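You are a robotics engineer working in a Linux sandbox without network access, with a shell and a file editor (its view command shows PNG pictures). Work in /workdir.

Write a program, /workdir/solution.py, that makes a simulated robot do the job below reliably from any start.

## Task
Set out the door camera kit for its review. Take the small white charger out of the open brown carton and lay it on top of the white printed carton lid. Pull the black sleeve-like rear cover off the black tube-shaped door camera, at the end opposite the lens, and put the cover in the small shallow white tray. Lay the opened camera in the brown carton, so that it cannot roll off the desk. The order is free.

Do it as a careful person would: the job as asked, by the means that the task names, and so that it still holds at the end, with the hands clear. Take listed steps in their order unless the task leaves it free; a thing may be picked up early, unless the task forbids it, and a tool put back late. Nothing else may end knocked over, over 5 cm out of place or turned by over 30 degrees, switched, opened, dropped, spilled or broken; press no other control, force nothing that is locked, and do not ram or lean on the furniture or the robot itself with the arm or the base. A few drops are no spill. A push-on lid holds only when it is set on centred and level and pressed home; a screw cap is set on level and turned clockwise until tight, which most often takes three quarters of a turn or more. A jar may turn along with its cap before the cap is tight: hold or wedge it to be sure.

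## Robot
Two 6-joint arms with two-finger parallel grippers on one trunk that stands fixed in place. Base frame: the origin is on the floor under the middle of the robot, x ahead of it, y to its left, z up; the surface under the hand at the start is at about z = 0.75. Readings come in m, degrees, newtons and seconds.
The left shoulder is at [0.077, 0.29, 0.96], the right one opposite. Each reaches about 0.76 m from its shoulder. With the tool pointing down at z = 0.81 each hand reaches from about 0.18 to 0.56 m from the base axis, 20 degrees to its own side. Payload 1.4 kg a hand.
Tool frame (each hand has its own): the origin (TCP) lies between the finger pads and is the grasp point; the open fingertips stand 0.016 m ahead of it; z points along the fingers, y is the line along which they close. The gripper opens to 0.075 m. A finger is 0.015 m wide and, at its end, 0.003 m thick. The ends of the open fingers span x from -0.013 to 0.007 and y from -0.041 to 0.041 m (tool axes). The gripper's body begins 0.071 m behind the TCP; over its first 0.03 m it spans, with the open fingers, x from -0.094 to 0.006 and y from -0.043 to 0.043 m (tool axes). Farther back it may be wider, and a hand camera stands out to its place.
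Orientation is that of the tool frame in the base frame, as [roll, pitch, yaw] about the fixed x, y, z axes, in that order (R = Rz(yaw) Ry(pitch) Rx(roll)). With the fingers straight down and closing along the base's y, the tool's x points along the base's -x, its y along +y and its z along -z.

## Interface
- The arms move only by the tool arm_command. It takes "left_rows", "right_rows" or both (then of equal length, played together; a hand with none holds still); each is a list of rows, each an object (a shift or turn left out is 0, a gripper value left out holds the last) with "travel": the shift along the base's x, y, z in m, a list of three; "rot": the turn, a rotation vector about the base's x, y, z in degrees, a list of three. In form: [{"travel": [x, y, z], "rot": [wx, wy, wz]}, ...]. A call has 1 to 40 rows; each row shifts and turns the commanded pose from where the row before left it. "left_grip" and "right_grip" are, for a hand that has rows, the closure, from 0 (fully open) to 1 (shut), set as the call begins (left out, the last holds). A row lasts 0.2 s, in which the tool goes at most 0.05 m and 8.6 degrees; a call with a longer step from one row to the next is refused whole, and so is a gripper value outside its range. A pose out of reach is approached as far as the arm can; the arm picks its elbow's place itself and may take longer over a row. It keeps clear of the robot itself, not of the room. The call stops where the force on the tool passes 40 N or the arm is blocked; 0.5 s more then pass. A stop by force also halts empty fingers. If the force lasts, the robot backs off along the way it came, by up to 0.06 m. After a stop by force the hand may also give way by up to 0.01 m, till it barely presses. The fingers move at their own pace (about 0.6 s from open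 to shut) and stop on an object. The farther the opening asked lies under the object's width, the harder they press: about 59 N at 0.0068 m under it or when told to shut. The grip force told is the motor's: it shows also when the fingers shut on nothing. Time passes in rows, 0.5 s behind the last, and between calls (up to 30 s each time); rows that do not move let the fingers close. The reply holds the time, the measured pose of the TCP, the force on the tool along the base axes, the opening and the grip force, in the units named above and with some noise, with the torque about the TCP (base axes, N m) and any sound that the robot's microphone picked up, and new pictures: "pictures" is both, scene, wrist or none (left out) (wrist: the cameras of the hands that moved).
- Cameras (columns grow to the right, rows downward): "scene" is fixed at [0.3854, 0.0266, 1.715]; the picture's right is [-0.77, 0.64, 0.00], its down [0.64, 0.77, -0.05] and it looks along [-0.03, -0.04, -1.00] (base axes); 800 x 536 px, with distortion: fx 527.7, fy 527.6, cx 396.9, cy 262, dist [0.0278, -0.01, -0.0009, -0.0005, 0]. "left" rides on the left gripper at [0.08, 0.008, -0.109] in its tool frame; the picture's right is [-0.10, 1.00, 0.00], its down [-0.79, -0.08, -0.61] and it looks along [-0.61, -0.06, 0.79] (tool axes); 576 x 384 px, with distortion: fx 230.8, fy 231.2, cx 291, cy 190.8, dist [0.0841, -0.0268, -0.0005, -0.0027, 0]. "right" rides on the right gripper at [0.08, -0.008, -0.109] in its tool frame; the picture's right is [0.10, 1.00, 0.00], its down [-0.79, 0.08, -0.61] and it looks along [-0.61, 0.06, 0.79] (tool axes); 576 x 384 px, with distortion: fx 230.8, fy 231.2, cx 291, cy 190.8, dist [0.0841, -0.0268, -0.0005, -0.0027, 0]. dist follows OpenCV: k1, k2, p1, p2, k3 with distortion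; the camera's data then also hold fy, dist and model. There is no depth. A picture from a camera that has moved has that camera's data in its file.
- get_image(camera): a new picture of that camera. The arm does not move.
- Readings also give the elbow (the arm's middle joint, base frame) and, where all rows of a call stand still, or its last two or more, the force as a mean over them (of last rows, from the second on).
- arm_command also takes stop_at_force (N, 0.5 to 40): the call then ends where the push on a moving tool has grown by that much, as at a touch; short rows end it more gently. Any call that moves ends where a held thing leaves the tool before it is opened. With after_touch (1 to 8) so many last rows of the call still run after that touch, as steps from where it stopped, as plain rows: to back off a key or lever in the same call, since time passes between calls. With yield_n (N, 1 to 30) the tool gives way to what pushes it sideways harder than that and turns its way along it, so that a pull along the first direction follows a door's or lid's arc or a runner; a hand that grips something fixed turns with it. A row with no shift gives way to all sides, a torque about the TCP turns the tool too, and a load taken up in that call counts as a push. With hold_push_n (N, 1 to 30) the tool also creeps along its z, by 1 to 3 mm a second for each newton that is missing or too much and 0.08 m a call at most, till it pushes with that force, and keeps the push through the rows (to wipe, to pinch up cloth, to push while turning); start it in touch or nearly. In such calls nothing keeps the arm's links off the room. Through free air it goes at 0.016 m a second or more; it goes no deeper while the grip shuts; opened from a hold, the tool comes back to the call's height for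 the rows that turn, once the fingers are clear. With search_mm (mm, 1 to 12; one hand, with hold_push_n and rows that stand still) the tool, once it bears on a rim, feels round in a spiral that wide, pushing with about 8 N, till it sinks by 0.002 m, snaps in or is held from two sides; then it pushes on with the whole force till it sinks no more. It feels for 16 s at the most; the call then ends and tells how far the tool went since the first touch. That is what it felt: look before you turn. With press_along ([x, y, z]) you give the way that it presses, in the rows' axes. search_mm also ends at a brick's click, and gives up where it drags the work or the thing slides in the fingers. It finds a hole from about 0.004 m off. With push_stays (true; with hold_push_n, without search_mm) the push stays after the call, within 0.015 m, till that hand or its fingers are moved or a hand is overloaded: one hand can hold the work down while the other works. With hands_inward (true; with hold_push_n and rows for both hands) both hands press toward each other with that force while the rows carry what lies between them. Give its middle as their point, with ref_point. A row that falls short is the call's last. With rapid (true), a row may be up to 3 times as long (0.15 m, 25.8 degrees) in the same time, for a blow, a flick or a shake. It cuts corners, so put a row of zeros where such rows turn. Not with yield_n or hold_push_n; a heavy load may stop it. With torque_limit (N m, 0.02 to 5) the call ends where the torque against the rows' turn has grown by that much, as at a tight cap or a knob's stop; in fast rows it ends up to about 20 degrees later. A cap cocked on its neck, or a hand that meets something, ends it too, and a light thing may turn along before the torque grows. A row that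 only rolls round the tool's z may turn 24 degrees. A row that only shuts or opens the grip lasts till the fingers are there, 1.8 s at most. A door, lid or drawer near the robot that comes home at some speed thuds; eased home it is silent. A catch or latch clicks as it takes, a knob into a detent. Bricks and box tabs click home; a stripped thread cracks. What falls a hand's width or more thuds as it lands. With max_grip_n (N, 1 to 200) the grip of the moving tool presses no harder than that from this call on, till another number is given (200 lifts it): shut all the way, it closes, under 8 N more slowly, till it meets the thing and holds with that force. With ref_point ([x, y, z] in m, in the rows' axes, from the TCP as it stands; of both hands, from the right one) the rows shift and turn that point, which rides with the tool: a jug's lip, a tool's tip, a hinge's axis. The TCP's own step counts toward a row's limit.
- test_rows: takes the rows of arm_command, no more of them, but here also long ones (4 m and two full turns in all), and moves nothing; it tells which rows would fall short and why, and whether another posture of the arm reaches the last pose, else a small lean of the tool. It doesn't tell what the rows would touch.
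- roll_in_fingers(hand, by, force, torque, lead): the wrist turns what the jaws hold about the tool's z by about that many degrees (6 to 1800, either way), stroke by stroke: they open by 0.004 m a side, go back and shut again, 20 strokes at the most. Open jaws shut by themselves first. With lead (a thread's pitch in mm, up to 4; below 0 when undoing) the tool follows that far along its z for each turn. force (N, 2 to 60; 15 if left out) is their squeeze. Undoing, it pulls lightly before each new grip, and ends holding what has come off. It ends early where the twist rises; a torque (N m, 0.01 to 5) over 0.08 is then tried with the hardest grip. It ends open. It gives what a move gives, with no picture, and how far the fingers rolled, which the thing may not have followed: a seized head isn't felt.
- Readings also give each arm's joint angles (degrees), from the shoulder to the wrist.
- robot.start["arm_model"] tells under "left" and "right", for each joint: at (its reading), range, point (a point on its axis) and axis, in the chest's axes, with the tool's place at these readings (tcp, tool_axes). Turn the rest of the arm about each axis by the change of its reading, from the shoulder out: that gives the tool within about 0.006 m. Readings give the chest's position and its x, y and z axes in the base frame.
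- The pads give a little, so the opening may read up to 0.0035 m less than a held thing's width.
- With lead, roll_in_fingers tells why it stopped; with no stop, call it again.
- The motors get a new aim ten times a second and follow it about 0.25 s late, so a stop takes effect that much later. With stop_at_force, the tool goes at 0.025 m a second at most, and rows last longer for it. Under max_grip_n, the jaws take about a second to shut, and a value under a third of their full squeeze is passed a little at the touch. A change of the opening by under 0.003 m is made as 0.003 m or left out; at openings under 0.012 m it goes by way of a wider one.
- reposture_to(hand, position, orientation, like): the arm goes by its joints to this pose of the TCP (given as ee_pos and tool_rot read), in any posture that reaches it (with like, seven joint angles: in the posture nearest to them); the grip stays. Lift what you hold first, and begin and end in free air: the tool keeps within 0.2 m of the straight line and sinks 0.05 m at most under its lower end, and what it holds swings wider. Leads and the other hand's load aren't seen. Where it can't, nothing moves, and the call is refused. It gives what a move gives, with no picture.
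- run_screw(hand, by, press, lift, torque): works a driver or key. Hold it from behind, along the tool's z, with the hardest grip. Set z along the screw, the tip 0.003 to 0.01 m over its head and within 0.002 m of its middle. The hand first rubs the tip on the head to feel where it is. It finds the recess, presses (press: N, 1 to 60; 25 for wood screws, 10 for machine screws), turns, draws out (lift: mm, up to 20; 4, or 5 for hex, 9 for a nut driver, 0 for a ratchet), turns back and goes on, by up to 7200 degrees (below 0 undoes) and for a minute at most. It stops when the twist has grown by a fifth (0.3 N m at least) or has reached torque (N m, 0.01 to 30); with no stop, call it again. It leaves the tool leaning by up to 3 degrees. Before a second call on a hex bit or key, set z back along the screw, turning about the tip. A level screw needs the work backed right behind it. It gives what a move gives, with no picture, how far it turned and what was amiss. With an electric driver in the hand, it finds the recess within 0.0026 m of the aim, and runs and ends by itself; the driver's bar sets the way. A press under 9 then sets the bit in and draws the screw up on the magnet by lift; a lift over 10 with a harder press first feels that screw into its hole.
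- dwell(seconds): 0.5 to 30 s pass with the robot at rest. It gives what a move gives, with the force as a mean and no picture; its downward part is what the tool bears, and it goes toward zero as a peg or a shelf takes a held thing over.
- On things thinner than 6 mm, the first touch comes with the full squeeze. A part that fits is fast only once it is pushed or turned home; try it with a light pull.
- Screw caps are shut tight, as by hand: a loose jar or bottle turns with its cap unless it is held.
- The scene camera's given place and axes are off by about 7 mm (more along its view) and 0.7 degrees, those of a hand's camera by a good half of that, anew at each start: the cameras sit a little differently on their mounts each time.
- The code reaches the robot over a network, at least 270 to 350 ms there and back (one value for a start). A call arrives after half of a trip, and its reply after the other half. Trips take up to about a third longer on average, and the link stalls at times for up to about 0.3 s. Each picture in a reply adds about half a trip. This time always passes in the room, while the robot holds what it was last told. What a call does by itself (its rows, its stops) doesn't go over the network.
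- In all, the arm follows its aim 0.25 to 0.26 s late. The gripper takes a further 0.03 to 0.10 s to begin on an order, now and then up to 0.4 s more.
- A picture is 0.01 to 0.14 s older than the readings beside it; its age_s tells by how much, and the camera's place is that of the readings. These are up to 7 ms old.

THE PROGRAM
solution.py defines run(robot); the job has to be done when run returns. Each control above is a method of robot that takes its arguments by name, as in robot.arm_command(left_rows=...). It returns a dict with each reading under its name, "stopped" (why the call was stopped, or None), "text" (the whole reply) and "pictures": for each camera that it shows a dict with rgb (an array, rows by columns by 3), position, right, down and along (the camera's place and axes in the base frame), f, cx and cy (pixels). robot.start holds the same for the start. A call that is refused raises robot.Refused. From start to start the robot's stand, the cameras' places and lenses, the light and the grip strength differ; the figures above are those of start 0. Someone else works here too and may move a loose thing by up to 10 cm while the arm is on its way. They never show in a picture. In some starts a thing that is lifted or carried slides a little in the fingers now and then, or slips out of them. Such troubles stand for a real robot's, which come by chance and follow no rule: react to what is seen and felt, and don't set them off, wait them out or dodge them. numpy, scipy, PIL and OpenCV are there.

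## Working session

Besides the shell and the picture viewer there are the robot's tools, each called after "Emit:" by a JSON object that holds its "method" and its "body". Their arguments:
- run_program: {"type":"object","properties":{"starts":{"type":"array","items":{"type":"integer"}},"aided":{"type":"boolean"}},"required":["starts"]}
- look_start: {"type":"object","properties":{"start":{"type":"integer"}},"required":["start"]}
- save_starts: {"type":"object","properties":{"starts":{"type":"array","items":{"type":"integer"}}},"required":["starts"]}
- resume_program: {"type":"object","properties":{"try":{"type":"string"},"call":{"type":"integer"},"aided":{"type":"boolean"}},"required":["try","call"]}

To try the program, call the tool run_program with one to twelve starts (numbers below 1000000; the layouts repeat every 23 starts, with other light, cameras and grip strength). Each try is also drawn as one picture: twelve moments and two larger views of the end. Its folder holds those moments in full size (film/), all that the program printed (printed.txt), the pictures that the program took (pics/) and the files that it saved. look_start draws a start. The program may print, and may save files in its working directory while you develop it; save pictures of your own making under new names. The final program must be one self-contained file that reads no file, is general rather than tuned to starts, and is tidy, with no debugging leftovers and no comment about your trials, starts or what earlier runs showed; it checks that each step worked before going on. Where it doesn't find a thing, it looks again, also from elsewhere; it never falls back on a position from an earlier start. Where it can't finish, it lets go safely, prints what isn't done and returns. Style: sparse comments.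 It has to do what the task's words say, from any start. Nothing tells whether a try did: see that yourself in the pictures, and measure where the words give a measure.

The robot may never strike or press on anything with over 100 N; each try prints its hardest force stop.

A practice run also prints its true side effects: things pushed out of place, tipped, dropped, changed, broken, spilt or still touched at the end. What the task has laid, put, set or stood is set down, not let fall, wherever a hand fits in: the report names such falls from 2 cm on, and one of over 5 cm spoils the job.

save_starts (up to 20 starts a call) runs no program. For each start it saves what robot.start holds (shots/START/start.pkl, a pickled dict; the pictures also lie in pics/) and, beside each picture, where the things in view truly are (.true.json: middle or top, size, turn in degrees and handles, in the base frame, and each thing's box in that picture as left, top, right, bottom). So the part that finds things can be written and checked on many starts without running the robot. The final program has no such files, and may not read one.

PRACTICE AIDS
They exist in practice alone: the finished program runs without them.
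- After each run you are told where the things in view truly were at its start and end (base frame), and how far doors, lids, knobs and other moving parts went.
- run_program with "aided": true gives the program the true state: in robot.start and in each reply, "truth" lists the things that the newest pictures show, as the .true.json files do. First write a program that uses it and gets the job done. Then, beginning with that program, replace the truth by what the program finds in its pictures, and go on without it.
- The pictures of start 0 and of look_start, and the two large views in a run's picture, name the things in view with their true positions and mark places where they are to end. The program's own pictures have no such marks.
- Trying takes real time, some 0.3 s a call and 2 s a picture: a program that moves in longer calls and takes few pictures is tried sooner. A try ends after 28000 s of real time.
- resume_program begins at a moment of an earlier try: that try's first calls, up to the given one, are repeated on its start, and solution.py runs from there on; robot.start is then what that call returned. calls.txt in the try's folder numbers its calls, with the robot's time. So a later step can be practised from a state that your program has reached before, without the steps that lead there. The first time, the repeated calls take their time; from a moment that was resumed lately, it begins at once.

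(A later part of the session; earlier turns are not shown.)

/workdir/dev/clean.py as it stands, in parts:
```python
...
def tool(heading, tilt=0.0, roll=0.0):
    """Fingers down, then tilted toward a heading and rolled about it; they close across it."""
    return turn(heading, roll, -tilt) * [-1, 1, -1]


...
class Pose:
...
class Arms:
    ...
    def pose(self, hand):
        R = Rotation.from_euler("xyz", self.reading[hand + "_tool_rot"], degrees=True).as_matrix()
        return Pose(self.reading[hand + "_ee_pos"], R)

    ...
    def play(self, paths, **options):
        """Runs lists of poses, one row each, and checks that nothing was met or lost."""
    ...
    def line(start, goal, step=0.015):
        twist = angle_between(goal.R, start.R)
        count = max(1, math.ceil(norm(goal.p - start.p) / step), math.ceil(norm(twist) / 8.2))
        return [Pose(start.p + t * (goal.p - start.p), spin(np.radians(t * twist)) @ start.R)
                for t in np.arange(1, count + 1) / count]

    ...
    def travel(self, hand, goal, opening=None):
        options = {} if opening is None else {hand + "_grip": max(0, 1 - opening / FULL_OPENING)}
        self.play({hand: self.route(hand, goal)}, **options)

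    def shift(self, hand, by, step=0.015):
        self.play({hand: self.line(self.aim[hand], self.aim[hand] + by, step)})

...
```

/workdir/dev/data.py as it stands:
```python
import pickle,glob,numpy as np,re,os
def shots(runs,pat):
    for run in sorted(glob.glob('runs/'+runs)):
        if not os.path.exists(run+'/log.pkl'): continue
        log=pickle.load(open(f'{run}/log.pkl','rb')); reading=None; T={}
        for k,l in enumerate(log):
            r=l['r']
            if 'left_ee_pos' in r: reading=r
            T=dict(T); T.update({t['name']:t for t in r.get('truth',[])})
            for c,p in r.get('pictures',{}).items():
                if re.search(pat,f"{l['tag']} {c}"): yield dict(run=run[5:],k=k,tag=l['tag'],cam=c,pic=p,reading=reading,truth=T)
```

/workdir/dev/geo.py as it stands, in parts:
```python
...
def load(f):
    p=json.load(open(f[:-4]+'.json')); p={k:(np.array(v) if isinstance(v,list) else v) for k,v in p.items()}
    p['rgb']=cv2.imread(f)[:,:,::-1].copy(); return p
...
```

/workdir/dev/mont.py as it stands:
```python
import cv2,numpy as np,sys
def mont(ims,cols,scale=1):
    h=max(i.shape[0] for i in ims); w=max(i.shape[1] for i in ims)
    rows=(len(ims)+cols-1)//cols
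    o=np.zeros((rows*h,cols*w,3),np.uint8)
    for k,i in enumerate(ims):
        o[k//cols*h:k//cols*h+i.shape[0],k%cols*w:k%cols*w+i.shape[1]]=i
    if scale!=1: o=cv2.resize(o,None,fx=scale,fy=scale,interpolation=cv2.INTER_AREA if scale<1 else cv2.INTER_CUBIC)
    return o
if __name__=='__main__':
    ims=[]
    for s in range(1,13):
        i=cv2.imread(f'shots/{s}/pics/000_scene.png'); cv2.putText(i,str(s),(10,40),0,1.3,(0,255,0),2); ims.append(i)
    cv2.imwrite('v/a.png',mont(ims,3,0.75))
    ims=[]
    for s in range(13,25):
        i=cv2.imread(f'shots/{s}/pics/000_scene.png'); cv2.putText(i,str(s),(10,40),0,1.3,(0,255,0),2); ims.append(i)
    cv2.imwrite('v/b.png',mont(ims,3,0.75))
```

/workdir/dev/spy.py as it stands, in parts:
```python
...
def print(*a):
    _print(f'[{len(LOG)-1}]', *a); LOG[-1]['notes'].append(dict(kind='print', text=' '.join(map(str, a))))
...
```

```bash
cd /workdir; cat dev/lv.py; python3 dev/lv.py 009_start2345 26 100 -v | cut -c1-230
```

```text
"""lv.py RUN [from to] : text trace + montage of pictures with fits"""
from vis import *
from mont import mont
import sys,pickle
np.set_printoptions(precision=3,suppress=True,linewidth=200)
def P(t): return None if t is None else Pose(*t)
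def overlay(l,c,k,scale=1):
    pic=l['r']['pictures'][c]; v=View(pic)
    im=np.ascontiguousarray((255*(pic['rgb'][:,:,::-1]/255.)**.65).astype(np.uint8)); im=cv2.resize(im,None,fx=2,fy=2,interpolation=cv2.INTER_CUBIC)
    for n in l['notes']:
        if n['kind']=='print' or n['pose'] is None: continue
        v.camera=P(n['cam']); p=P(n['pose'])
        if n['kind']=='fit':
            w={a:P(b) for a,b in n['world'].items()}; b=None if n['name'] in BOXES else box_under(p.p,w)
            pts=edges(n['name'],b,w.get(b))(p,v.camera.p,0.004)[0]
        elif n['kind']=='track': pts=n['pts']
        else: pts=p.p[None]
        q=v.project(pts)*2+.5
        for u in q:
            if np.abs(u).max()<5000: cv2.circle(im,(int(u[0]*16),int(u[1]*16)),22,(0,255,0),-1,cv2.LINE_AA,4)
        cv2.putText(im,f"{n['score']:.2f}",(int(q[:,0].max()),int(q[:,1].mean())),0,0.9,(0,0,255),2)
    if c=='scene': im=im[230:1000,0:1152]
    im=cv2.resize(im,(576,384),interpolation=cv2.INTER_AREA)
    cv2.putText(im,f"{k} {l['tag'].replace('look_closely','lc')[:46]}",(5,372),0,0.6,(0,255,255),2)
    return im
if __name__=='__main__':
    log=pickle.load(open(f'runs/{sys.argv[1]}/log.pkl','rb'))
    a,b=(int(sys.argv[2]),int(sys.argv[3])) if len(sys.argv)>3 else (1,9999)
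    verbose='-v' in sys.argv; ims=[]
    for k,l in list(enumerate(log))[a:b]:
        r=l['r']; T={t['name']:t for t in r.get('truth',[])}; w=true_world(T); s=''
        for n in l['notes']:
            if n['kind']=='print': s+=' !!'+n['text']; continue
            s+=f" |{n.get('name',n['kind'])[:6]} {n['score']:.2f}"
            nm=n.get('name') or ('cover' if 'pull' in l['tag'] else 'charger' if n['kind']=='onlid' else l['tag'].split('/')[0].split(':')[-1])
            if n['pose'] is not None and nm in w: s+=' d'+str(np.round((n['pose'][0]-w[nm].p)*1000).astype(int)).replace('  ',' ')+f' h{wrap(P(n["pose"]).heading-w[nm].heading):.0f}'
            elif n['pose'] is not None: s+=' '+str(n['pose'][0])
        if verbose and 'left_ee_pos' in r:
            for h in HANDS:
                if norm(l['aim'][h][0]-log[k-1].get('aim',l['aim'])[h][0])>1e-6 or h+'_grip' in l['kw']: s=f" {h[0]}{np.array(r[h+'_ee_pos'])} lag{np.round((r[h+'_ee_pos']-l['aim'][h][0])*1000).astype(int)} o{r[h+'_opening']*1000:.1f} F{np.round(r[h+'_wrist_force']).astype(int)}"+s
        s+=' '+(r.get('stopped') or '')+' '+r.get('heard','')
        if s.strip(): print(k,l['tag'].replace('look_closely','lc').replace('put_down','pd'),s)
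        for c in r.get('pictures',{}): ims.append(overlay(l,c,k))
    if ims:
        cols=min(len(ims),3 if len(ims)<=9 else 4 if len(ims)<=16 else 5); cv2.imwrite('v/a.png',mont(ims,cols,min(1,1900/576/cols)))
26 survey/view  |carton 0.92 d[ 7 2 -6] h0 |lid 1.01 d[ 2 1 -1] h1 |tray 0.99 [ 0.623 -0.025  0.756] |charge 0.00 |onlid 1.00 d[ 8 5 -1] h166 |camera 0.87 [0.508 0.088 0.758]  
27 pick:camera/confirm/inspect:camera/travel  l[0.491 0.098 0.905] lag[1 1 1] o49.5 F[-6  3 -1]  
28 pick:camera/confirm/inspect:camera/view  |camera 0.86 d[ 3 -13  1] h3  
29 pick:camera/travel  l[0.491 0.06  0.832] lag[1 1 6] o53.5 F[2 0 2]  
30 pick:camera/settle  l[0.489 0.061 0.822] lag[0 3 1] o53.5 F[-9  6  0]  
31 pick:camera/follow/view  |track 0.75 d[ 3 -11  0] h4  
32 pick:camera/settle  l[0.491 0.057 0.795] lag[ 1 -1  5] o53.5 F[0 0 2]  
33 pick:camera/follow/view  |track 0.80 d[ 2 -8 -1] h4  
34 pick:camera/settle  l[0.488 0.061 0.778] lag[ 0 -2  4] o53.5 F[ 1 -1  1]  
35 pick:camera/settle  l[0.489 0.061 0.771] lag[ 0 -4  5] o53.5 F[-3  1  2]  
36 pick:camera/settle  l[0.49  0.062 0.77 ] lag[ 0 -4  7] o53.5 F[-5  2  3]  
37 pick:camera/grip  l[0.491 0.062 0.771] lag[ 1 -4  8] o21.8 F[-3  0  2]  
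38 pull_cover/take_cover/travel  l[ 0.465 -0.018  0.851] lag[ 1 18  0] o0.0 F[0 0 0] !!Looking again: the camera slipped out. stopped in row 27 (left hand): the held thing left the tool; the commanded pose is now the measured one 
39 survey/stand_by  l[0.241 0.501 0.981] lag[1 1 1] o0.0 F[-2 -4 -2]  
40 survey/view  |carton 0.92 d[ 7 2 -6] h0 |lid 1.00 d[ 1 0 -5] h0 |tray 0.99 [ 0.621 -0.022  0.762] |charge 0.00 |onlid 1.00 d[ 5 4 -5] h165 |camera 0.78 [0.426 0.005 0.755]  
41 pick:camera/confirm/inspect:camera/travel  l[0.42  0.012 0.912] lag[1 2 6] o0.0 F[-5  5 -2]  
42 pick:camera/confirm/inspect:camera/view  |camera 0.83 d[ -1 -17 -1] h3  
43 pick:camera/travel  l[0.41  0.008 0.835] lag[ 1 -1  8] o53.5 F[ 0 -1  2]  
44 pick:camera/settle  l[0.407 0.012 0.824] lag[-1  0  6] o53.5 F[-1  0  1]  
45 pick:camera/follow/view  |track 0.78 d[ -3 -10  5] h4  
46 pick:camera/settle  l[0.408 0.015 0.8  ] lag[ 1 -1  7] o53.5 F[-3  1  2]  
47 pick:camera/follow/view  |track 0.82 d[ -2 -10  6] h3  
48 pick:camera/settle  l[0.408 0.016 0.793] lag[ 2 -3 12] o53.5 F[-3  1  4]  
49 pick:camera/settle  l[0.417 0.01  0.785] lag[ 12 -10  20] o53.5 F[-3  2  4]  
50 pick:camera/settle  l[0.417 0.01  0.785] lag[ 21 -18  28] o53.5 F[ 0 -1  4] !!Looking again: the fingers did not get round the camera.  
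51 survey/stand_by  l[0.222 0.517 0.956] lag[-18  17 -24] o53.5 F[-1 -2 -2]  
52 survey/view  |carton 0.92 d[ 6 2 -4] h0 |lid 0.96 d[2 4 3] h-0 |tray 0.98 [ 0.623 -0.024  0.756] |charge 0.00 |onlid 1.00 d[5 4 3] h166 |camera 0.85 [0.425 0.004 0.754]  
53 pick:camera/confirm/inspect:camera/travel  l[0.399 0.032 0.886] lag[-18  22 -20] o53.5 F[-5  6 -1]  
54 pick:camera/confirm/inspect:camera/view  |camera 0.87 d[ 0 -13  0] h4  
55 pick:camera/travel  l[0.39  0.031 0.806] lag[-18  18 -18] o53.5 F[0 0 2]  
56 pick:camera/settle  l[0.402 0.018 0.811] lag[-24  23 -32] o53.5 F[ 0  0 -1]  
57 pick:camera/follow/view  |track 0.80 d[ 0 -11  4] h4  
58 pick:camera/follow/view  |track 0.81 d[ -1 -10  5] h4 !!Looking again: the fingers did not get round the camera.  
59 survey/stand_by  l[0.243 0.497 0.987] lag[ 3 -3  7] o53.5 F[-2 -2 -2]  
60 survey/view  |carton 0.93 d[ 7 2 -6] h0 |lid 0.97 d[2 5 5] h-0 |tray 0.98 [ 0.621 -0.022  0.762] |charge 0.00 |onlid 1.00 d[6 5 5] h166 |camera 0.85 [0.425 0.004 0.754]  
61 pick:camera/confirm/inspect:camera/travel  l[0.422 0.008 0.917] lag[ 4 -2 11] o53.5 F[-7  6 -3]  
62 pick:camera/confirm/inspect:camera/view  |camera 0.86 d[ -1 -18  0] h4  
63 pick:camera/travel  l[0.413 0.003 0.841] lag[ 6 -6 16] o53.5 F[0 0 3]  
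64 pick:camera/settle  l[0.407 0.009 0.824] lag[ 5 -5 14] o53.5 F[0 0 2]  
65 pick:camera/follow/view  |track 0.78 d[ -2 -11  3] h4  
66 pick:camera/settle  l[0.407 0.014 0.793] lag[ 6 -6 13] o53.5 F[-1  0  2]  
67 pick:camera/follow/view  |track 0.84 d[ -1 -10  3] h4  
68 pick:camera/settle  l[0.408 0.016 0.783] lag[ 6 -6 14] o53.5 F[-1  1  3]  
69 pick:camera/settle  l[0.408 0.016 0.774] lag[ 6 -6 15] o53.5 F[ 4 -2  4]  
70 pick:camera/grip  l[0.407 0.016 0.774] lag[ 6 -6 15] o22.1 F[-1  1  4]  
71 pull_cover/take_cover/travel  l[ 0.466 -0.04   0.863] lag[ 3 -3 11] o21.8 F[ 0 -1  0]  
72 pull_cover/take_cover/settle  l[ 0.462 -0.037  0.851] lag[ 1 -2 11] o21.8 F[ 1 -1  1]  
73 pull_cover/take_cover/travel  r[ 0.44  -0.147  0.874] lag[ 3 -4  5] o64.0 F[-3 -1  3]  
74 pull_cover/take_cover/settle  r[ 0.437 -0.143  0.869] lag[ 2 -4  5] o64.0 F[-2  0  1]  
75 pull_cover/take_cover/view  |track 0.87 d[ 7 5 -9] h-2  
76 pull_cover/take_cover/settle  r[ 0.446 -0.101  0.838] lag[-3 -3  2] o64.0 F[-2 -2  2]  
77 pull_cover/take_cover/view  |track 0.78 d[ 5 8 -8] h7  
78 pull_cover/take_cover/settle  r[ 0.455 -0.084  0.839] lag[-3 -2  3] o64.0 F[-4 -2  2]  
79 pull_cover/take_cover/settle  r[ 0.458 -0.076  0.835] lag[-2 -2  2] o64.0 F[-5 -1  1]  
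80 pull_cover/take_cover/grip  r[ 0.459 -0.075  0.836] lag[-1 -2  2] o30.7 F[-2 -2  1]  
81 pull_cover/shift  r[ 0.44  -0.153  0.851] lag[ 1  0 -3] o30.4 F[ 3  1 -2]  pop
82 pd:opened camera/confirm/inspect:carton/stand_by  r[ 0.397 -0.248  0.86 ] lag[-4  2  0] o30.4 F[-1  0 -1]  
83 pd:opened camera/confirm/inspect:carton/travel  l[0.575 0.197 0.913] lag[ 4 -5  9] o21.8 F[-9  3 -3]  
84 pd:opened camera/confirm/inspect:carton/view  |carton 0.89 d[14 -5 6] h4  
85 pd:opened camera/lay/travel  l[0.587 0.194 0.834] lag[ 1 -3 -2] o21.8 F[15 -4  0]  
86 pd:opened camera/lay/settle  l[0.586 0.197 0.836] lag[ 1 -4 -1] o21.8 F[13 -5 -1]  
87 pd:opened camera/lay/settle  l[0.587 0.197 0.808] lag[ 2 -5  1] o21.8 F[ 9 -4  0]  
88 pd:opened camera/lay/settle  l[0.585 0.198 0.794] lag[ 1 -5  5] o21.8 F[-4  1  0]  
89 pd:opened camera/lay/settle  l[0.59  0.197 0.787] lag[ 5 -5 15] o21.8 F[ 0 -1  2]  
90 pd:opened camera/lay/release  l[0.59  0.197 0.786] lag[ 5 -5 14] o35.6 F[-2  0  1]  
91 pd:opened camera/confirm/inspect:opened camera/travel  l[0.583 0.218 0.92 ] lag[ 6 -5 17] o35.6 F[-12   1  -3]  
92 pd:opened camera/confirm/inspect:opened camera/view  |carton 0.81 d[13 -6 4] h4 |opened 0.83 d[ 8 2 -6] h5  
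93 pd:cover/confirm/inspect:tray/stand_by  l[0.244 0.497 0.986] lag[ 4 -3  6] o35.6 F[2 1 0]  
94 pd:cover/confirm/inspect:tray/travel  r[ 0.583 -0.062  0.901] lag[ 1 -2  7] o30.4 F[-7 -4 -2]  
95 pd:cover/confirm/inspect:tray/view  |tray 0.98 d[ 0 -2 0] h2  
96 pd:cover/lay/travel  r[ 0.61  -0.035  0.841] lag[ 0  0 11] o30.4 F[1 1 2]  
97 pd:cover/lay/settle  r[ 0.608 -0.036  0.822] lag[-3  0  3] o30.4 F[-8 -2  0]  
98 pd:cover/lay/settle  r[ 0.613 -0.034  0.805] lag[0 1 8] o30.4 F[7 3 0]  
99 pd:cover/lay/settle  r[ 0.61  -0.036  0.786] lag[0 1 9] o30.4 F[1 1 2]  
```

```bash
cd /workdir; ls runs/009_start2345 runs/009_start2345/film; cat runs/009_start2345/printed.txt; sed -n 30,42p runs/009_start2345/calls.txt | cut -c1-300
```

```text
runs/009_start2345:
calls.txt
film
film.png
log.pkl
pics
printed.txt
solution.py

runs/009_start2345/film:
00_0s.png
01_55s.png
02_72s.png
03_92s.png
04_108s.png
05_132s.png
06_150s.png
07_171s.png
08_195s.png
09_235s.png
10_278s.png
11_306s.png
[38] Looking again: the camera slipped out.
[50] Looking again: the fingers did not get round the camera.
[58] Looking again: the fingers did not get round the camera.
calls 108 cpu 69
30 116.0 s arm_command
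31 116.9 s arm_command
32 118.8 s arm_command
33 119.9 s arm_command
34 121.7 s arm_command
35 122.9 s arm_command
36 123.9 s arm_command
37 125.7 s arm_command
38 132.2 s arm_command
39 138.0 s arm_command
40 138.3 s get_image
41 149.9 s arm_command
42 151.0 s arm_command
```

View /workdir/v/a.png

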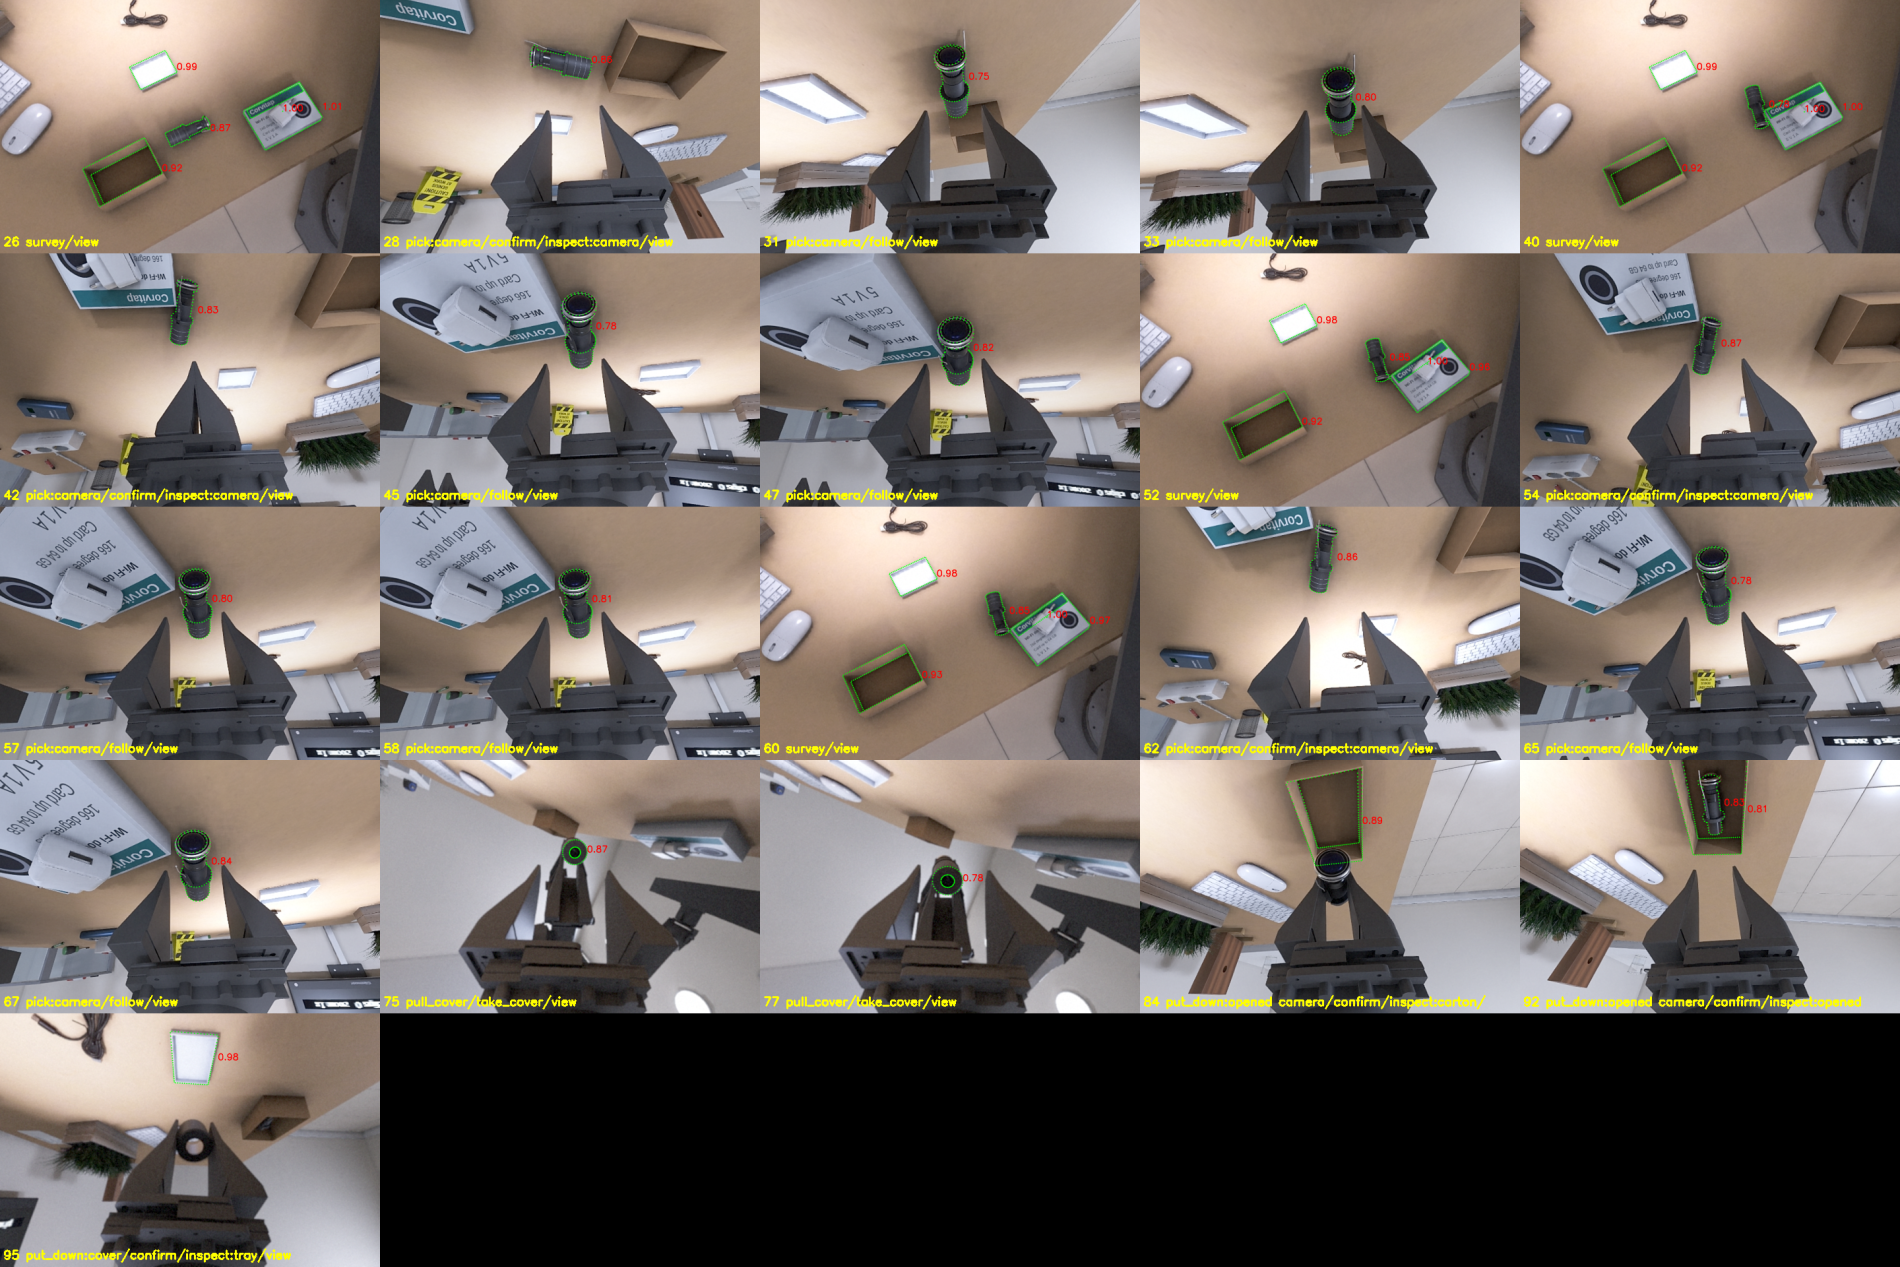

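View /workdir/runs/009_start2345/film.png

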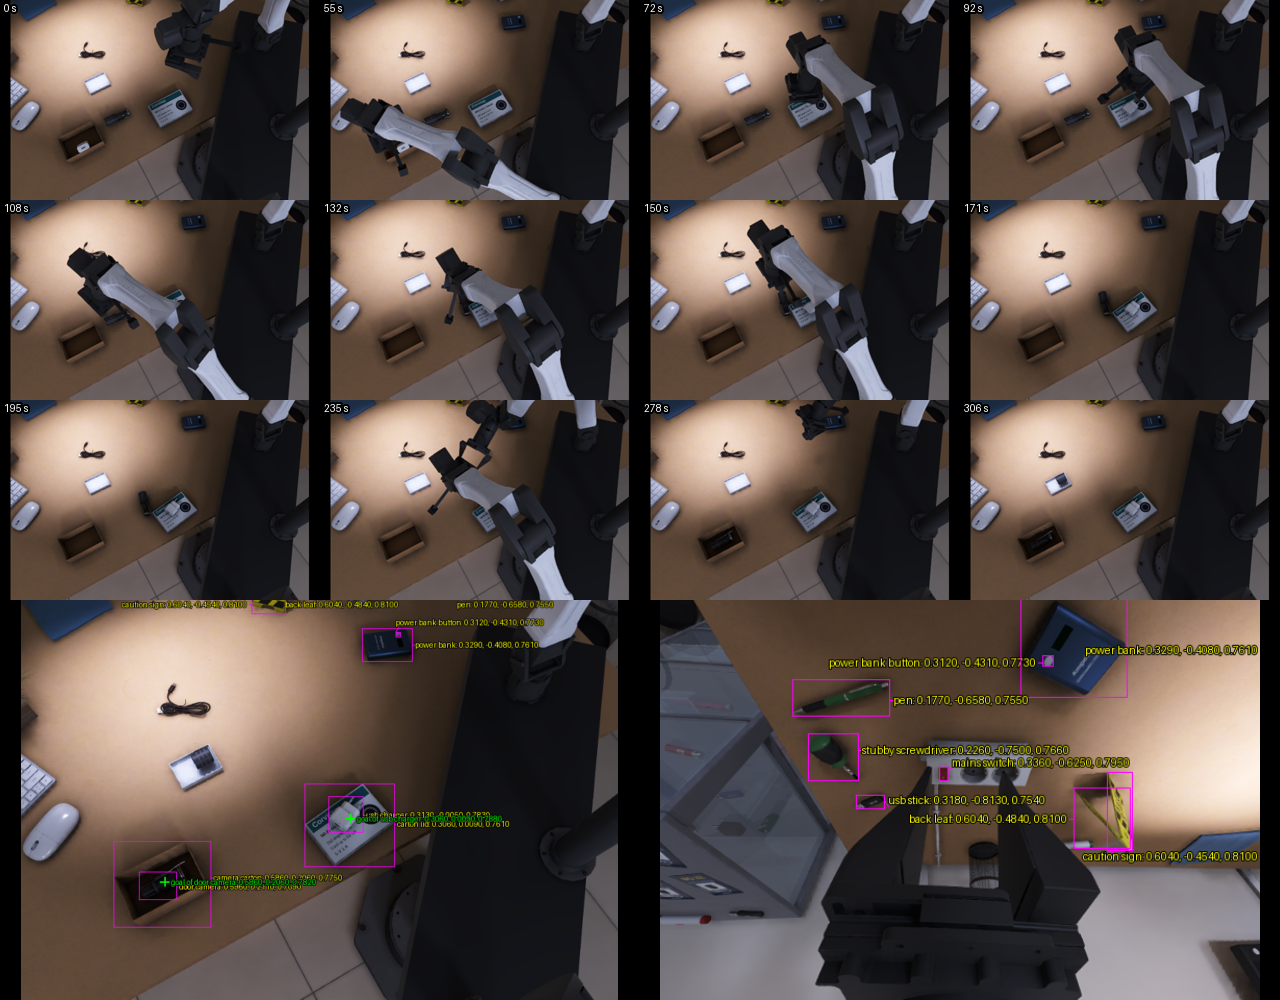

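```bash
cd /workdir; python3 dev/lv.py 009_start999331 33 72 -v | cut -c1-230
```

```text
33 pick:camera/follow/view  |track 0.75 d[ 3 -5 -1] h-1  
34 pick:camera/settle  l[0.455 0.029 0.78 ] lag[5 0 5] o53.4 F[0 0 2]  
35 pick:camera/settle  l[0.454 0.031 0.77 ] lag[ 5 -1  7] o53.4 F[ 4 -4  1]  
36 pick:camera/grip  l[0.454 0.03  0.77 ] lag[ 6 -1  6] o23.5 F[-1 -1  3]  
37 pull_cover/take_cover/travel  l[0.449 0.035 0.849] lag[-15  72  -1] o0.0 F[-3  4  0] !!Looking again: the camera slipped out. stopped in row 9 (left hand): the held thing left the tool; the commanded pose is now the measured on
38 survey/stand_by  l[0.239 0.496 0.981] lag[-1 -4  1] o0.0 F[-1 -2 -2]  
39 survey/view  |carton 0.85 d[-12  0  0] h-1 |lid 1.02 d[-12 -1  0] h-0 |tray 1.01 [ 0.574 -0.065  0.75 ] |charge 0.00 |onlid 1.00 d[-1 -1 0] h173 |camera 0.84 [0.408 0.016 0.767]  
40 pick:camera/confirm/inspect:camera/travel  l[0.403 0.019 0.909] lag[ 1 -2  4] o0.0 F[-2  2  1]  
41 pick:camera/confirm/inspect:camera/view  |camera 0.88 d[ 0 -6 2] h-3  
42 pick:camera/travel  l[ 0.415 -0.013  0.836] lag[ 3 -3  8] o53.4 F[1 0 2]  
43 pick:camera/settle  l[ 0.41  -0.009  0.823] lag[ 2 -1  3] o53.4 F[ 2 -1  1]  
44 pick:camera/follow/view  |track 0.75 d[ 1 -6 -2] h-2  
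45 pick:camera/settle  l[ 0.415 -0.012  0.794] lag[ 4 -4  8] o53.4 F[ 2 -1  1]  
46 pick:camera/follow/view  |track 0.79 d[-1 -7 -1] h-1  
47 pick:camera/settle  l[ 0.413 -0.01   0.781] lag[ 5 -3  8] o53.4 F[ 3 -3  1]  
48 pick:camera/settle  l[ 0.411 -0.012  0.769] lag[ 5 -3  8] o53.4 F[0 1 1]  
49 pick:camera/grip  l[ 0.413 -0.013  0.769] lag[ 7 -5  7] o22.0 F[-2  4  2]  
50 pull_cover/take_cover/travel  l[ 0.463 -0.035  0.851] lag[-1  2  2] o22.0 F[0 0 0]  
51 pull_cover/take_cover/settle  l[ 0.463 -0.035  0.847] lag[-3  4  0] o22.0 F[-3  2  0]  
52 pull_cover/take_cover/travel  r[ 0.439 -0.143  0.869] lag[ 1 -1  4] o64.1 F[-3  1  1]  
53 pull_cover/take_cover/settle  r[ 0.435 -0.142  0.862] lag[-2 -1  0] o64.1 F[-3 -1  1]  
54 pull_cover/take_cover/view  |track 0.37 d[ 9 -14 -12] h175  
55 pull_cover/take_cover/shift  r[ 0.418 -0.197  0.868] lag[-5  1 -7] o64.1 F[ 1  1 -4] !!Looking again: the cover is not in sight.  
56 pull_cover/take_cover/travel  l[ 0.464 -0.037  0.85 ] lag[0 0 1] o22.0 F[ 1 -2  1]  
57 pull_cover/take_cover/travel  r[ 0.44  -0.144  0.873] lag[1 0 4] o64.1 F[-4 -1  2]  
58 pull_cover/take_cover/settle  r[ 0.439 -0.144  0.868] lag[ 0 -1  4] o64.1 F[ 0 -2  1]  
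59 pull_cover/take_cover/view  |track 0.78 d[ 6 -1 -5] h177  
60 pull_cover/take_cover/settle  r[ 0.447 -0.112  0.852] lag[-3 -1  1] o64.1 F[-3 -2  2]  
61 pull_cover/take_cover/view  |track 0.75 d[ 5 11 -2] h-177  
62 pull_cover/take_cover/settle  r[ 0.455 -0.086  0.854] lag[-3 -2  2] o64.1 F[-3 -2  2]  
63 pull_cover/take_cover/settle  r[ 0.456 -0.076  0.851] lag[-4 -2  1] o64.1 F[-5 -3  4]  
64 pull_cover/take_cover/grip  r[ 0.457 -0.075  0.851] lag[-3 -1  1] o30.4 F[-1 -1  3]  
65 pull_cover/shift  r[ 0.441 -0.154  0.866] lag[ 1  0 -3] o30.2 F[ 2  1 -1]  pop
66 pd:opened camera/confirm/inspect:carton/stand_by  r[ 0.397 -0.248  0.861] lag[-3  2  1] o30.2 F[-1  1  1]  
67 pd:opened camera/confirm/inspect:carton/travel  l[0.523 0.172 0.896] lag[-1 -1 -9] o22.0 F[ 6 -2  0]  
68 pd:opened camera/confirm/inspect:carton/view  |carton 0.94 d[ 7 -3 0] h-1  
69 pd:opened camera/lay/travel  l[0.549 0.165 0.832] lag[ 1 -1  4] o22.0 F[-3  2  1]  
70 pd:opened camera/lay/settle  l[0.546 0.168 0.825] lag[0 1 0] o22.0 F[3 0 1]  
71 pd:opened camera/lay/settle  l[0.549 0.166 0.797] lag[ 1  0 -1] o22.0 F[ 6 -2 -2]  
```

View /workdir/v/a.png

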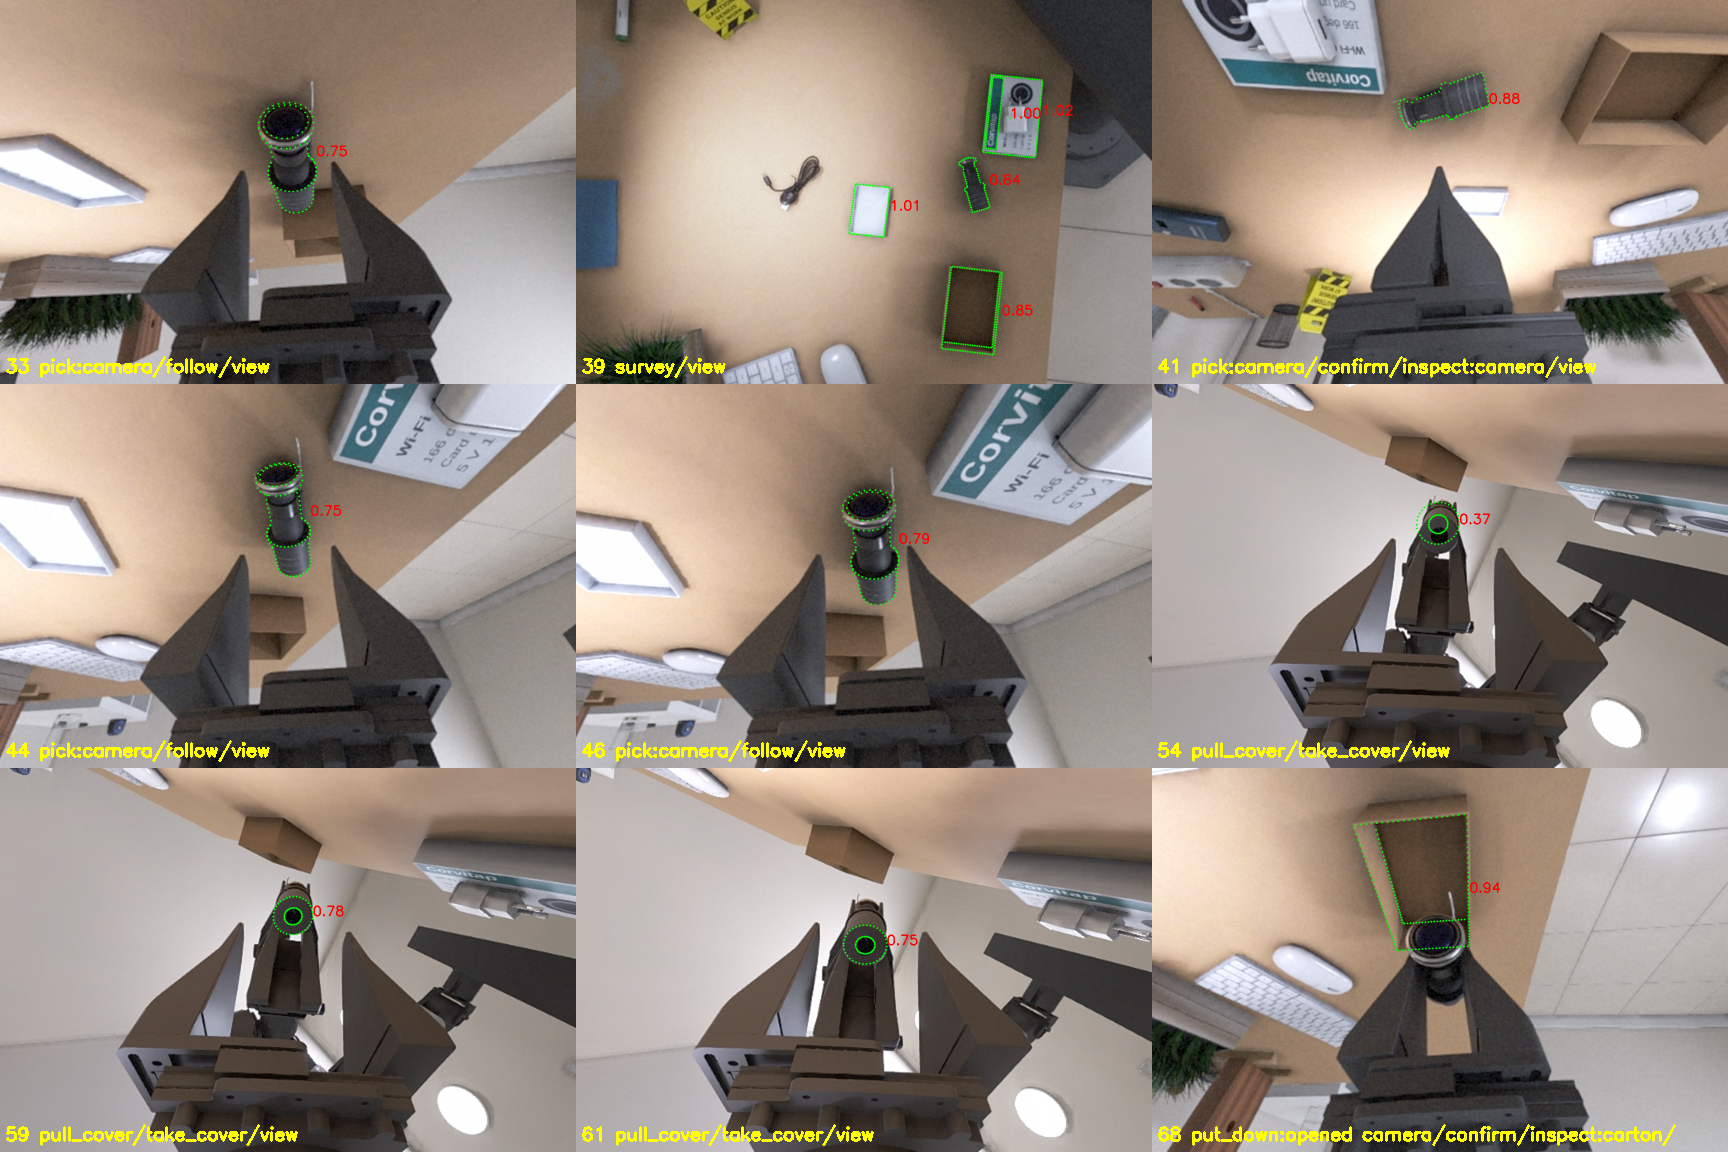

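```bash
cd /workdir; cat dev/tcover.py; cat dev/vis.py | head -40; ls dev; python3 - <<'E'
import pickle
log=pickle.load(open('runs/009_start2345/log.pkl','rb'))
print([k for k in log[50]['r'].keys()])
print(log[38]['r']['stopped'])
for t in log[40]['r']['truth']: print({k:v for k,v in t.items() if k in('name','middle','top','turn')})
E
```

```text
from vis import *
from data import shots
from mont import mont
from thand import mounts,hview
import sys,time
np.set_printoptions(precision=3,suppress=True)
ims=[]; last=None
F=G['fit']; rec=[]
def f2(*a): r=F(*a); rec.append(r[0]); return r
G['fit']=f2
for s in shots('00[56]*',sys.argv[1]):
    if s['run']!=last: M=mounts(s['run']); last=s['run']
    v,T=hview(s,M); L=hand_pose(s['reading'],'left')
    C=L*Pose([-.017,0,.006],tool(0,28)).inv
    scr=[C.inv(L(x)) for x in (*fingers(0.023),GRIPPER,HAND_CAMERA)]
    m=rear_end; C=C*Pose([COVER_AT,0,0]); rec.clear(); t=time.time()
    p=track(v,m,C,0.035)
    w=true_world(s['truth']); tc=w['cover'].p if 'cover' in w else np.zeros(3)
    print(s['run'],s['tag'],np.round(rec,2),p and C.R.T@(p.p-C.p)*1000//1,p and C.R.T@(p.p-tc)*1000//1,p and angle_between(p.R,C.R)//1,f'{time.time()-t:.1f}')
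    ims.append(draw(v,[(m,C,(0,0,255))]+([(m,p,(0,255,0))] if p else []),size=310,half=65,label=f'{s["run"][9:]} {max(rec):.2f}'))
cv2.imwrite('v/a.png',mont(ims,6))
import os,cv2,numpy as np
G={}
for f in ('a_head','b_vision','c_motion'): exec(compile(open(f'src/{f}.py').read(),f,'exec'),G)
globals().update({k:v for k,v in G.items() if not k.startswith('__')})
def draw(view,items,half=None,size=480,label='',gamma=.6,centre=None):
    """items: list of (model,pose,colour)"""
    im=(255*(np.clip(view.pixels[:,:,2::-1]-8,0,255)/255.)**gamma)
    im=(im*(0.7+0.3*view.pixels[:,:,3:])).astype(np.uint8)
    P=[view.project(m(p,view.camera.p,0.003)[0]) for m,p,_ in items]
    allp=np.vstack(P); c=(allp.min(0)+allp.max(0))/2 if centre is None else np.array(centre); h=half or np.ptp(allp,axis=0).max()*0.62+6
    s=size/(2*h); M=np.array([[s,0,size/2-s*c[0]],[0,s,size/2-s*c[1]]])
    o=cv2.warpAffine(im,M,(size,size),flags=cv2.INTER_CUBIC)
    for q,(_,_,col) in zip(P,items):
        for u in q@M[:,:2].T+M[:,2]:
            if np.abs(u).max()<5000: cv2.circle(o,(int(u[0]*16),int(u[1]*16)),20,col,-1,cv2.LINE_AA,4)
    cv2.putText(o,label,(4,16),0,0.5,(0,0,0),3); cv2.putText(o,label,(4,16),0,0.5,(0,255,255),1)
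    return o
def hand_pose(r,h): return Pose(r[h+'_ee_pos'],Rotation.from_euler('xyz',r[h+'_tool_rot'],degrees=True).as_matrix())
def true_world(T):
    w={}
    for n,k in (('carton','camera carton'),('lid','carton lid'),('tray','parts tray')):
        if k in T: w[n]=Pose(T[k]['centre'][:2]+[DESK],turn(T[k]['yaw']+180))
    if 'door camera' in T and 'fisheye lens' in T:
        c=np.array(T['door camera']['centre']); d=c-np.array(T['fisheye lens']['centre'])
        w['camera']=w['opened camera']=Pose(c,turn(heading_of(d),0,-math.degrees(math.asin(d[2]/norm(d)))))
    if 'usb charger' in T:
        t=T['usb charger']; w['charger']=Pose(t['centre'],turn(t['yaw']+90,0,90-t['tilt']))
    if 'rear cover' in T:
        t=T['rear cover']; w['cover']=Pose(t['centre'],turn(t['yaw']+90,0,90-t['tilt']))
    return w
aided1.py
c_motion_old.py
clean.py
crop.py
data.py
e1.py
e2.py
ends.py
fing.py
geo.py
kin0.py
lib0.py
lv.py
m.py
mont.py
pl.py
replay.py
show.py
show2.py
solution_aided.py
spy.py
t.py
tab.py
tcover.py
thand.py
trace.py
tscene.py
tscene2.py
ttube.py
vis.py
zoom.py
zv.py
['stopped', 'clock', 'left_ee_pos', 'left_tool_rot', 'left_wrist_force', 'left_wrist_torque', 'left_opening', 'left_gripper_force', 'left_joint angles', 'left_elbow', 'right_ee_pos', 'right_tool_rot', 'right_wrist_force', 'right_wrist_torque', 'right_opening', 'right_gripper_force', 'right_joint angles', 'right_elbow', "left joints allow a turn about the tool's z of", 'chest position', 'chest axes', 'truth', 'pictures']
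stopped in row 27 (left hand): the held thing left the tool; the commanded pose is now the measured one
{'name': 'usb charger'}
{'name': 'carton lid'}
{'name': 'door camera'}
{'name': 'camera carton'}
{'name': 'power bank button'}
{'name': 'power bank'}
{'name': 'pen'}
{'name': 'back leaf'}
{'name': 'caution sign'}
```

```bash
cd /workdir; cat dev/clean.py > solution.py; cat >> solution.py <<'E'

def run(robot):
    a = Arms(robot)
    def rep(s):
        r = a.reading
        print(s, np.round(a.pose('left').p,3), 'aim', np.round(a.aim['left'].p,3), 'lag', np.round((a.pose('left').p-a.aim['left'].p)*1000), '|', r['stopped'], '|', r['text'][:230].replace('\n',' / '))
    home = Pose([0.55,0.2,0.9], tool(0,10))
    a.travel('left', home); rep('home')
    for d in (0.08, 0.15):
        try: a.shift('left', np.array([d,0,0]))
        except Retry as e: print('retry', e)
        rep('out')
        a.play({'left': a.line(a.aim['left'], home)}); rep('back')
    low = Pose([0.42,0.2-0.12,0.8], tool(0,10))
    a.travel('left', Pose([0.45,-0.15,0.8], tool(-45,10))); rep('low')
    for k in range(5):
        try: a.shift('left', np.array([0,0,-0.018]), 0.008)
        except Retry as e: print('retry', e)
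        rep('down')
    a.shift('left', np.array([0,0,0.1])); rep('up')
E
```

```text
(no output)
```

Emit:
{"method": "run_program", "body": {"starts": [0], "aided": true}}

```text
start 0: the program ran to its end; ended at 22 s after 12 calls; force stops 0; side effects: none; picture: runs/010_start0/film.png
truly, at the start (base frame, m): usb charger middle [0.539, 0.111, 0.779], turned -135.0 degrees; carton lid middle [0.29, -0.106, 0.761], turned -135.0 degrees; door camera middle [0.467, -0.018, 0.767], turned 131.0 degrees; camera carton middle [0.551, 0.1, 0.775], turned -135.0 degrees; fisheye lens middle [0.437, -0.047, 0.765], turned -19.0 degrees; focus ring middle [0.444, -0.04, 0.765], turned to 60.0 degrees (shut 0.0, open 120.0); camera antenna middle [0.441, -0.026, 0.757], turned to 0.9 degrees (shut 0.0, open 90.0); rear cover middle [0.485, -0.002, 0.769], turned 131.0 degrees; parts tray middle [0.587, -0.134, 0.755], turned -135.0 degrees; power bank middle [0.294, -0.514, 0.761], turned -65.0 degrees; usb cable middle [0.651, -0.251, 0.755]
truly, at the end (base frame, m): usb charger middle [0.539, 0.111, 0.779], turned -135.0 degrees; carton lid middle [0.29, -0.106, 0.761], turned -135.0 degrees; door camera middle [0.467, -0.018, 0.767], turned 131.0 degrees; camera carton middle [0.551, 0.1, 0.775], turned -135.0 degrees; fisheye lens middle [0.437, -0.047, 0.765], turned -19.0 degrees; focus ring middle [0.444, -0.04, 0.765], turned to 60.0 degrees (shut 0.0, open 120.0); camera antenna middle [0.441, -0.026, 0.757], turned to 0.9 degrees (shut 0.0, open 90.0); rear cover middle [0.485, -0.002, 0.769], turned 131.0 degrees; parts tray middle [0.587, -0.134, 0.755], turned -135.0 degrees; usb cable middle [0.651, -0.251, 0.755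]; big usb plug middle [0.686, -0.238, 0.754], turned -64.0 degrees; micro plug middle [0.695, -0.288, 0.753], turned 172.0 degrees; computer mouse middle [0.786, 0.062, 0.762], turned 75.0 degrees; left mouse button middle [0.783, 0.093, 0.763], turned to -0.0 degrees (shut 0.0, open 2.0); scroll wheel middle [0.795, 0.097, 0.764], turned to -0.0 degrees (shut 0.0, open 360.0); right mouse button middle [0.806, 0.088, 0.763], turned to -0.0 degrees (shut 0.0, open 2.0)
truly, parts that move: focus ring turns from 0 (shut) to 120 (open) degrees: 60 at the start, 60 to 60 on the way, 60 at the end; camera antenna turns from 0 (shut) to 90 (open) degrees: 0.9 at the start, 0.9 to 0.9 on the way, 0.9 at the end; left mouse button turns from 0 (shut) to 2 (open) degrees: -0 at the start, -0 to -0 on the way, -0 at the end; scroll wheel turns from 0 (shut) to 360 (open) degrees: -0 at the start, -0 to -0 on the way, -0 at the end; right mouse button turns from 0 (shut) to 2 (open) degrees: -0 at the start, -0 to -0 on the way, -0 at the end; space key slides from 0 (shut) to 2 (open) mm: -0 at the start, -0 to -0 on the way, -0 at the end; right alt key slides from 0 (shut) to 2 (open) mm: -0 at the start, -0 to -0 on the way, -0 at the end; right control key slides from 0 (shut) to 2 (open) mm: -0 at the start, -0 to -0 on the way, -0 at the end
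03, 0.8977] / left_tool_rot: [-179.8, 9.4, 180.0] / left_wrist_force: [5.5, -1.4, 0.3] / left_wrist_torque: [-0.03, 0.09, -0.01] / left_opening: 0.0751 / left_gripper_force: 0.0 / left_joint angles: [15.5
low [ 0.424 -0.056  0.86 ] aim [ 0.404 -0.097  0.8  ] lag [20. 41. 60.] | None | clock: 15.4 / left_ee_pos: [0.4237, -0.0564, 0.86] / left_tool_rot: [179.7, 11.1, 145.0] / left_wrist_force: [-7.1, 7.2, -0.9] / left_wrist_torque: [-0.03, -0.05, 0.03] / left_opening: 0.0751 / left_gripper_force: 0.1 / left_joint angles: [44.3
down [ 0.424 -0.057  0.86 ] aim [ 0.404 -0.097  0.782] lag [20. 40. 78.] | None | clock: 16.5 / left_ee_pos: [0.4243, -0.0571, 0.8599] / left_tool_rot: [179.8, 11.4, 145.0] / left_wrist_force: [0.4, 0.4, 2.0] / left_wrist_torque: [0.1, 0.03, 0.01] / left_opening: 0.0751 / left_gripper_force: 0.1 / left_joint angles: [44.3, 6
down [ 0.424 -0.057  0.86 ] aim [ 0.404 -0.097  0.764] lag [20. 40. 96.] | None | clock: 17.6 / left_ee_pos: [0.4242, -0.0571, 0.8599] / left_tool_rot: [179.8, 11.4, 145.0] / left_wrist_force: [0.5, 0.0, -0.1] / left_wrist_torque: [0.04, -0.01, 0.06] / left_opening: 0.0751 / left_gripper_force: 0.0 / left_joint angles: [44.3
down [ 0.424 -0.057  0.86 ] aim [ 0.404 -0.097  0.746] lag [ 20.  40. 114.] | None | clock: 18.6 / left_ee_pos: [0.4242, -0.0571, 0.8598] / left_tool_rot: [179.8, 11.3, 145.0] / left_wrist_force: [0.3, -0.1, 1.7] / left_wrist_torque: [0.03, 0.01, 0.01] / left_opening: 0.0751 / left_gripper_force: 0.1 / left_joint angles: [44.3,
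down [ 0.424 -0.057  0.86 ] aim [ 0.404 -0.097  0.728] lag [ 20.  40. 132.] | None | clock: 19.8 / left_ee_pos: [0.4241, -0.0571, 0.8597] / left_tool_rot: [179.8, 11.3, 145.0] / left_wrist_force: [0.2, 0.9, 1.6] / left_wrist_torque: [0.06, 0.04, 0.0] / left_opening: 0.0751 / left_gripper_force: 0.1 / left_joint angles: [44.3, 6
down [ 0.424 -0.057  0.86 ] aim [ 0.404 -0.097  0.71 ] lag [ 20.  40. 150.] | None | clock: 20.8 / left_ee_pos: [0.4241, -0.0571, 0.8596] / left_tool_rot: [179.8, 11.3, 145.0] / left_wrist_force: [-0.1, 0.2, 0.3] / left_wrist_torque: [0.02, -0.01, 0.0] / left_opening: 0.0751 / left_gripper_force: 0.1 / left_joint angles: [44.3,
up [ 0.423 -0.056  0.885] aim [ 0.404 -0.097  0.81 ] lag [18. 42. 75.] | None | clock: 22.3 / left_ee_pos: [0.4226, -0.0556, 0.8849] / left_tool_rot: [179.7, 10.9, 144.9] / left_wrist_force: [-3.5, 4.8, -0.1] / left_wrist_torque: [0.02, -0.06, -0.01] / left_opening: 0.0751 / left_gripper_force: 0.2 / left_joint angles: [44
```

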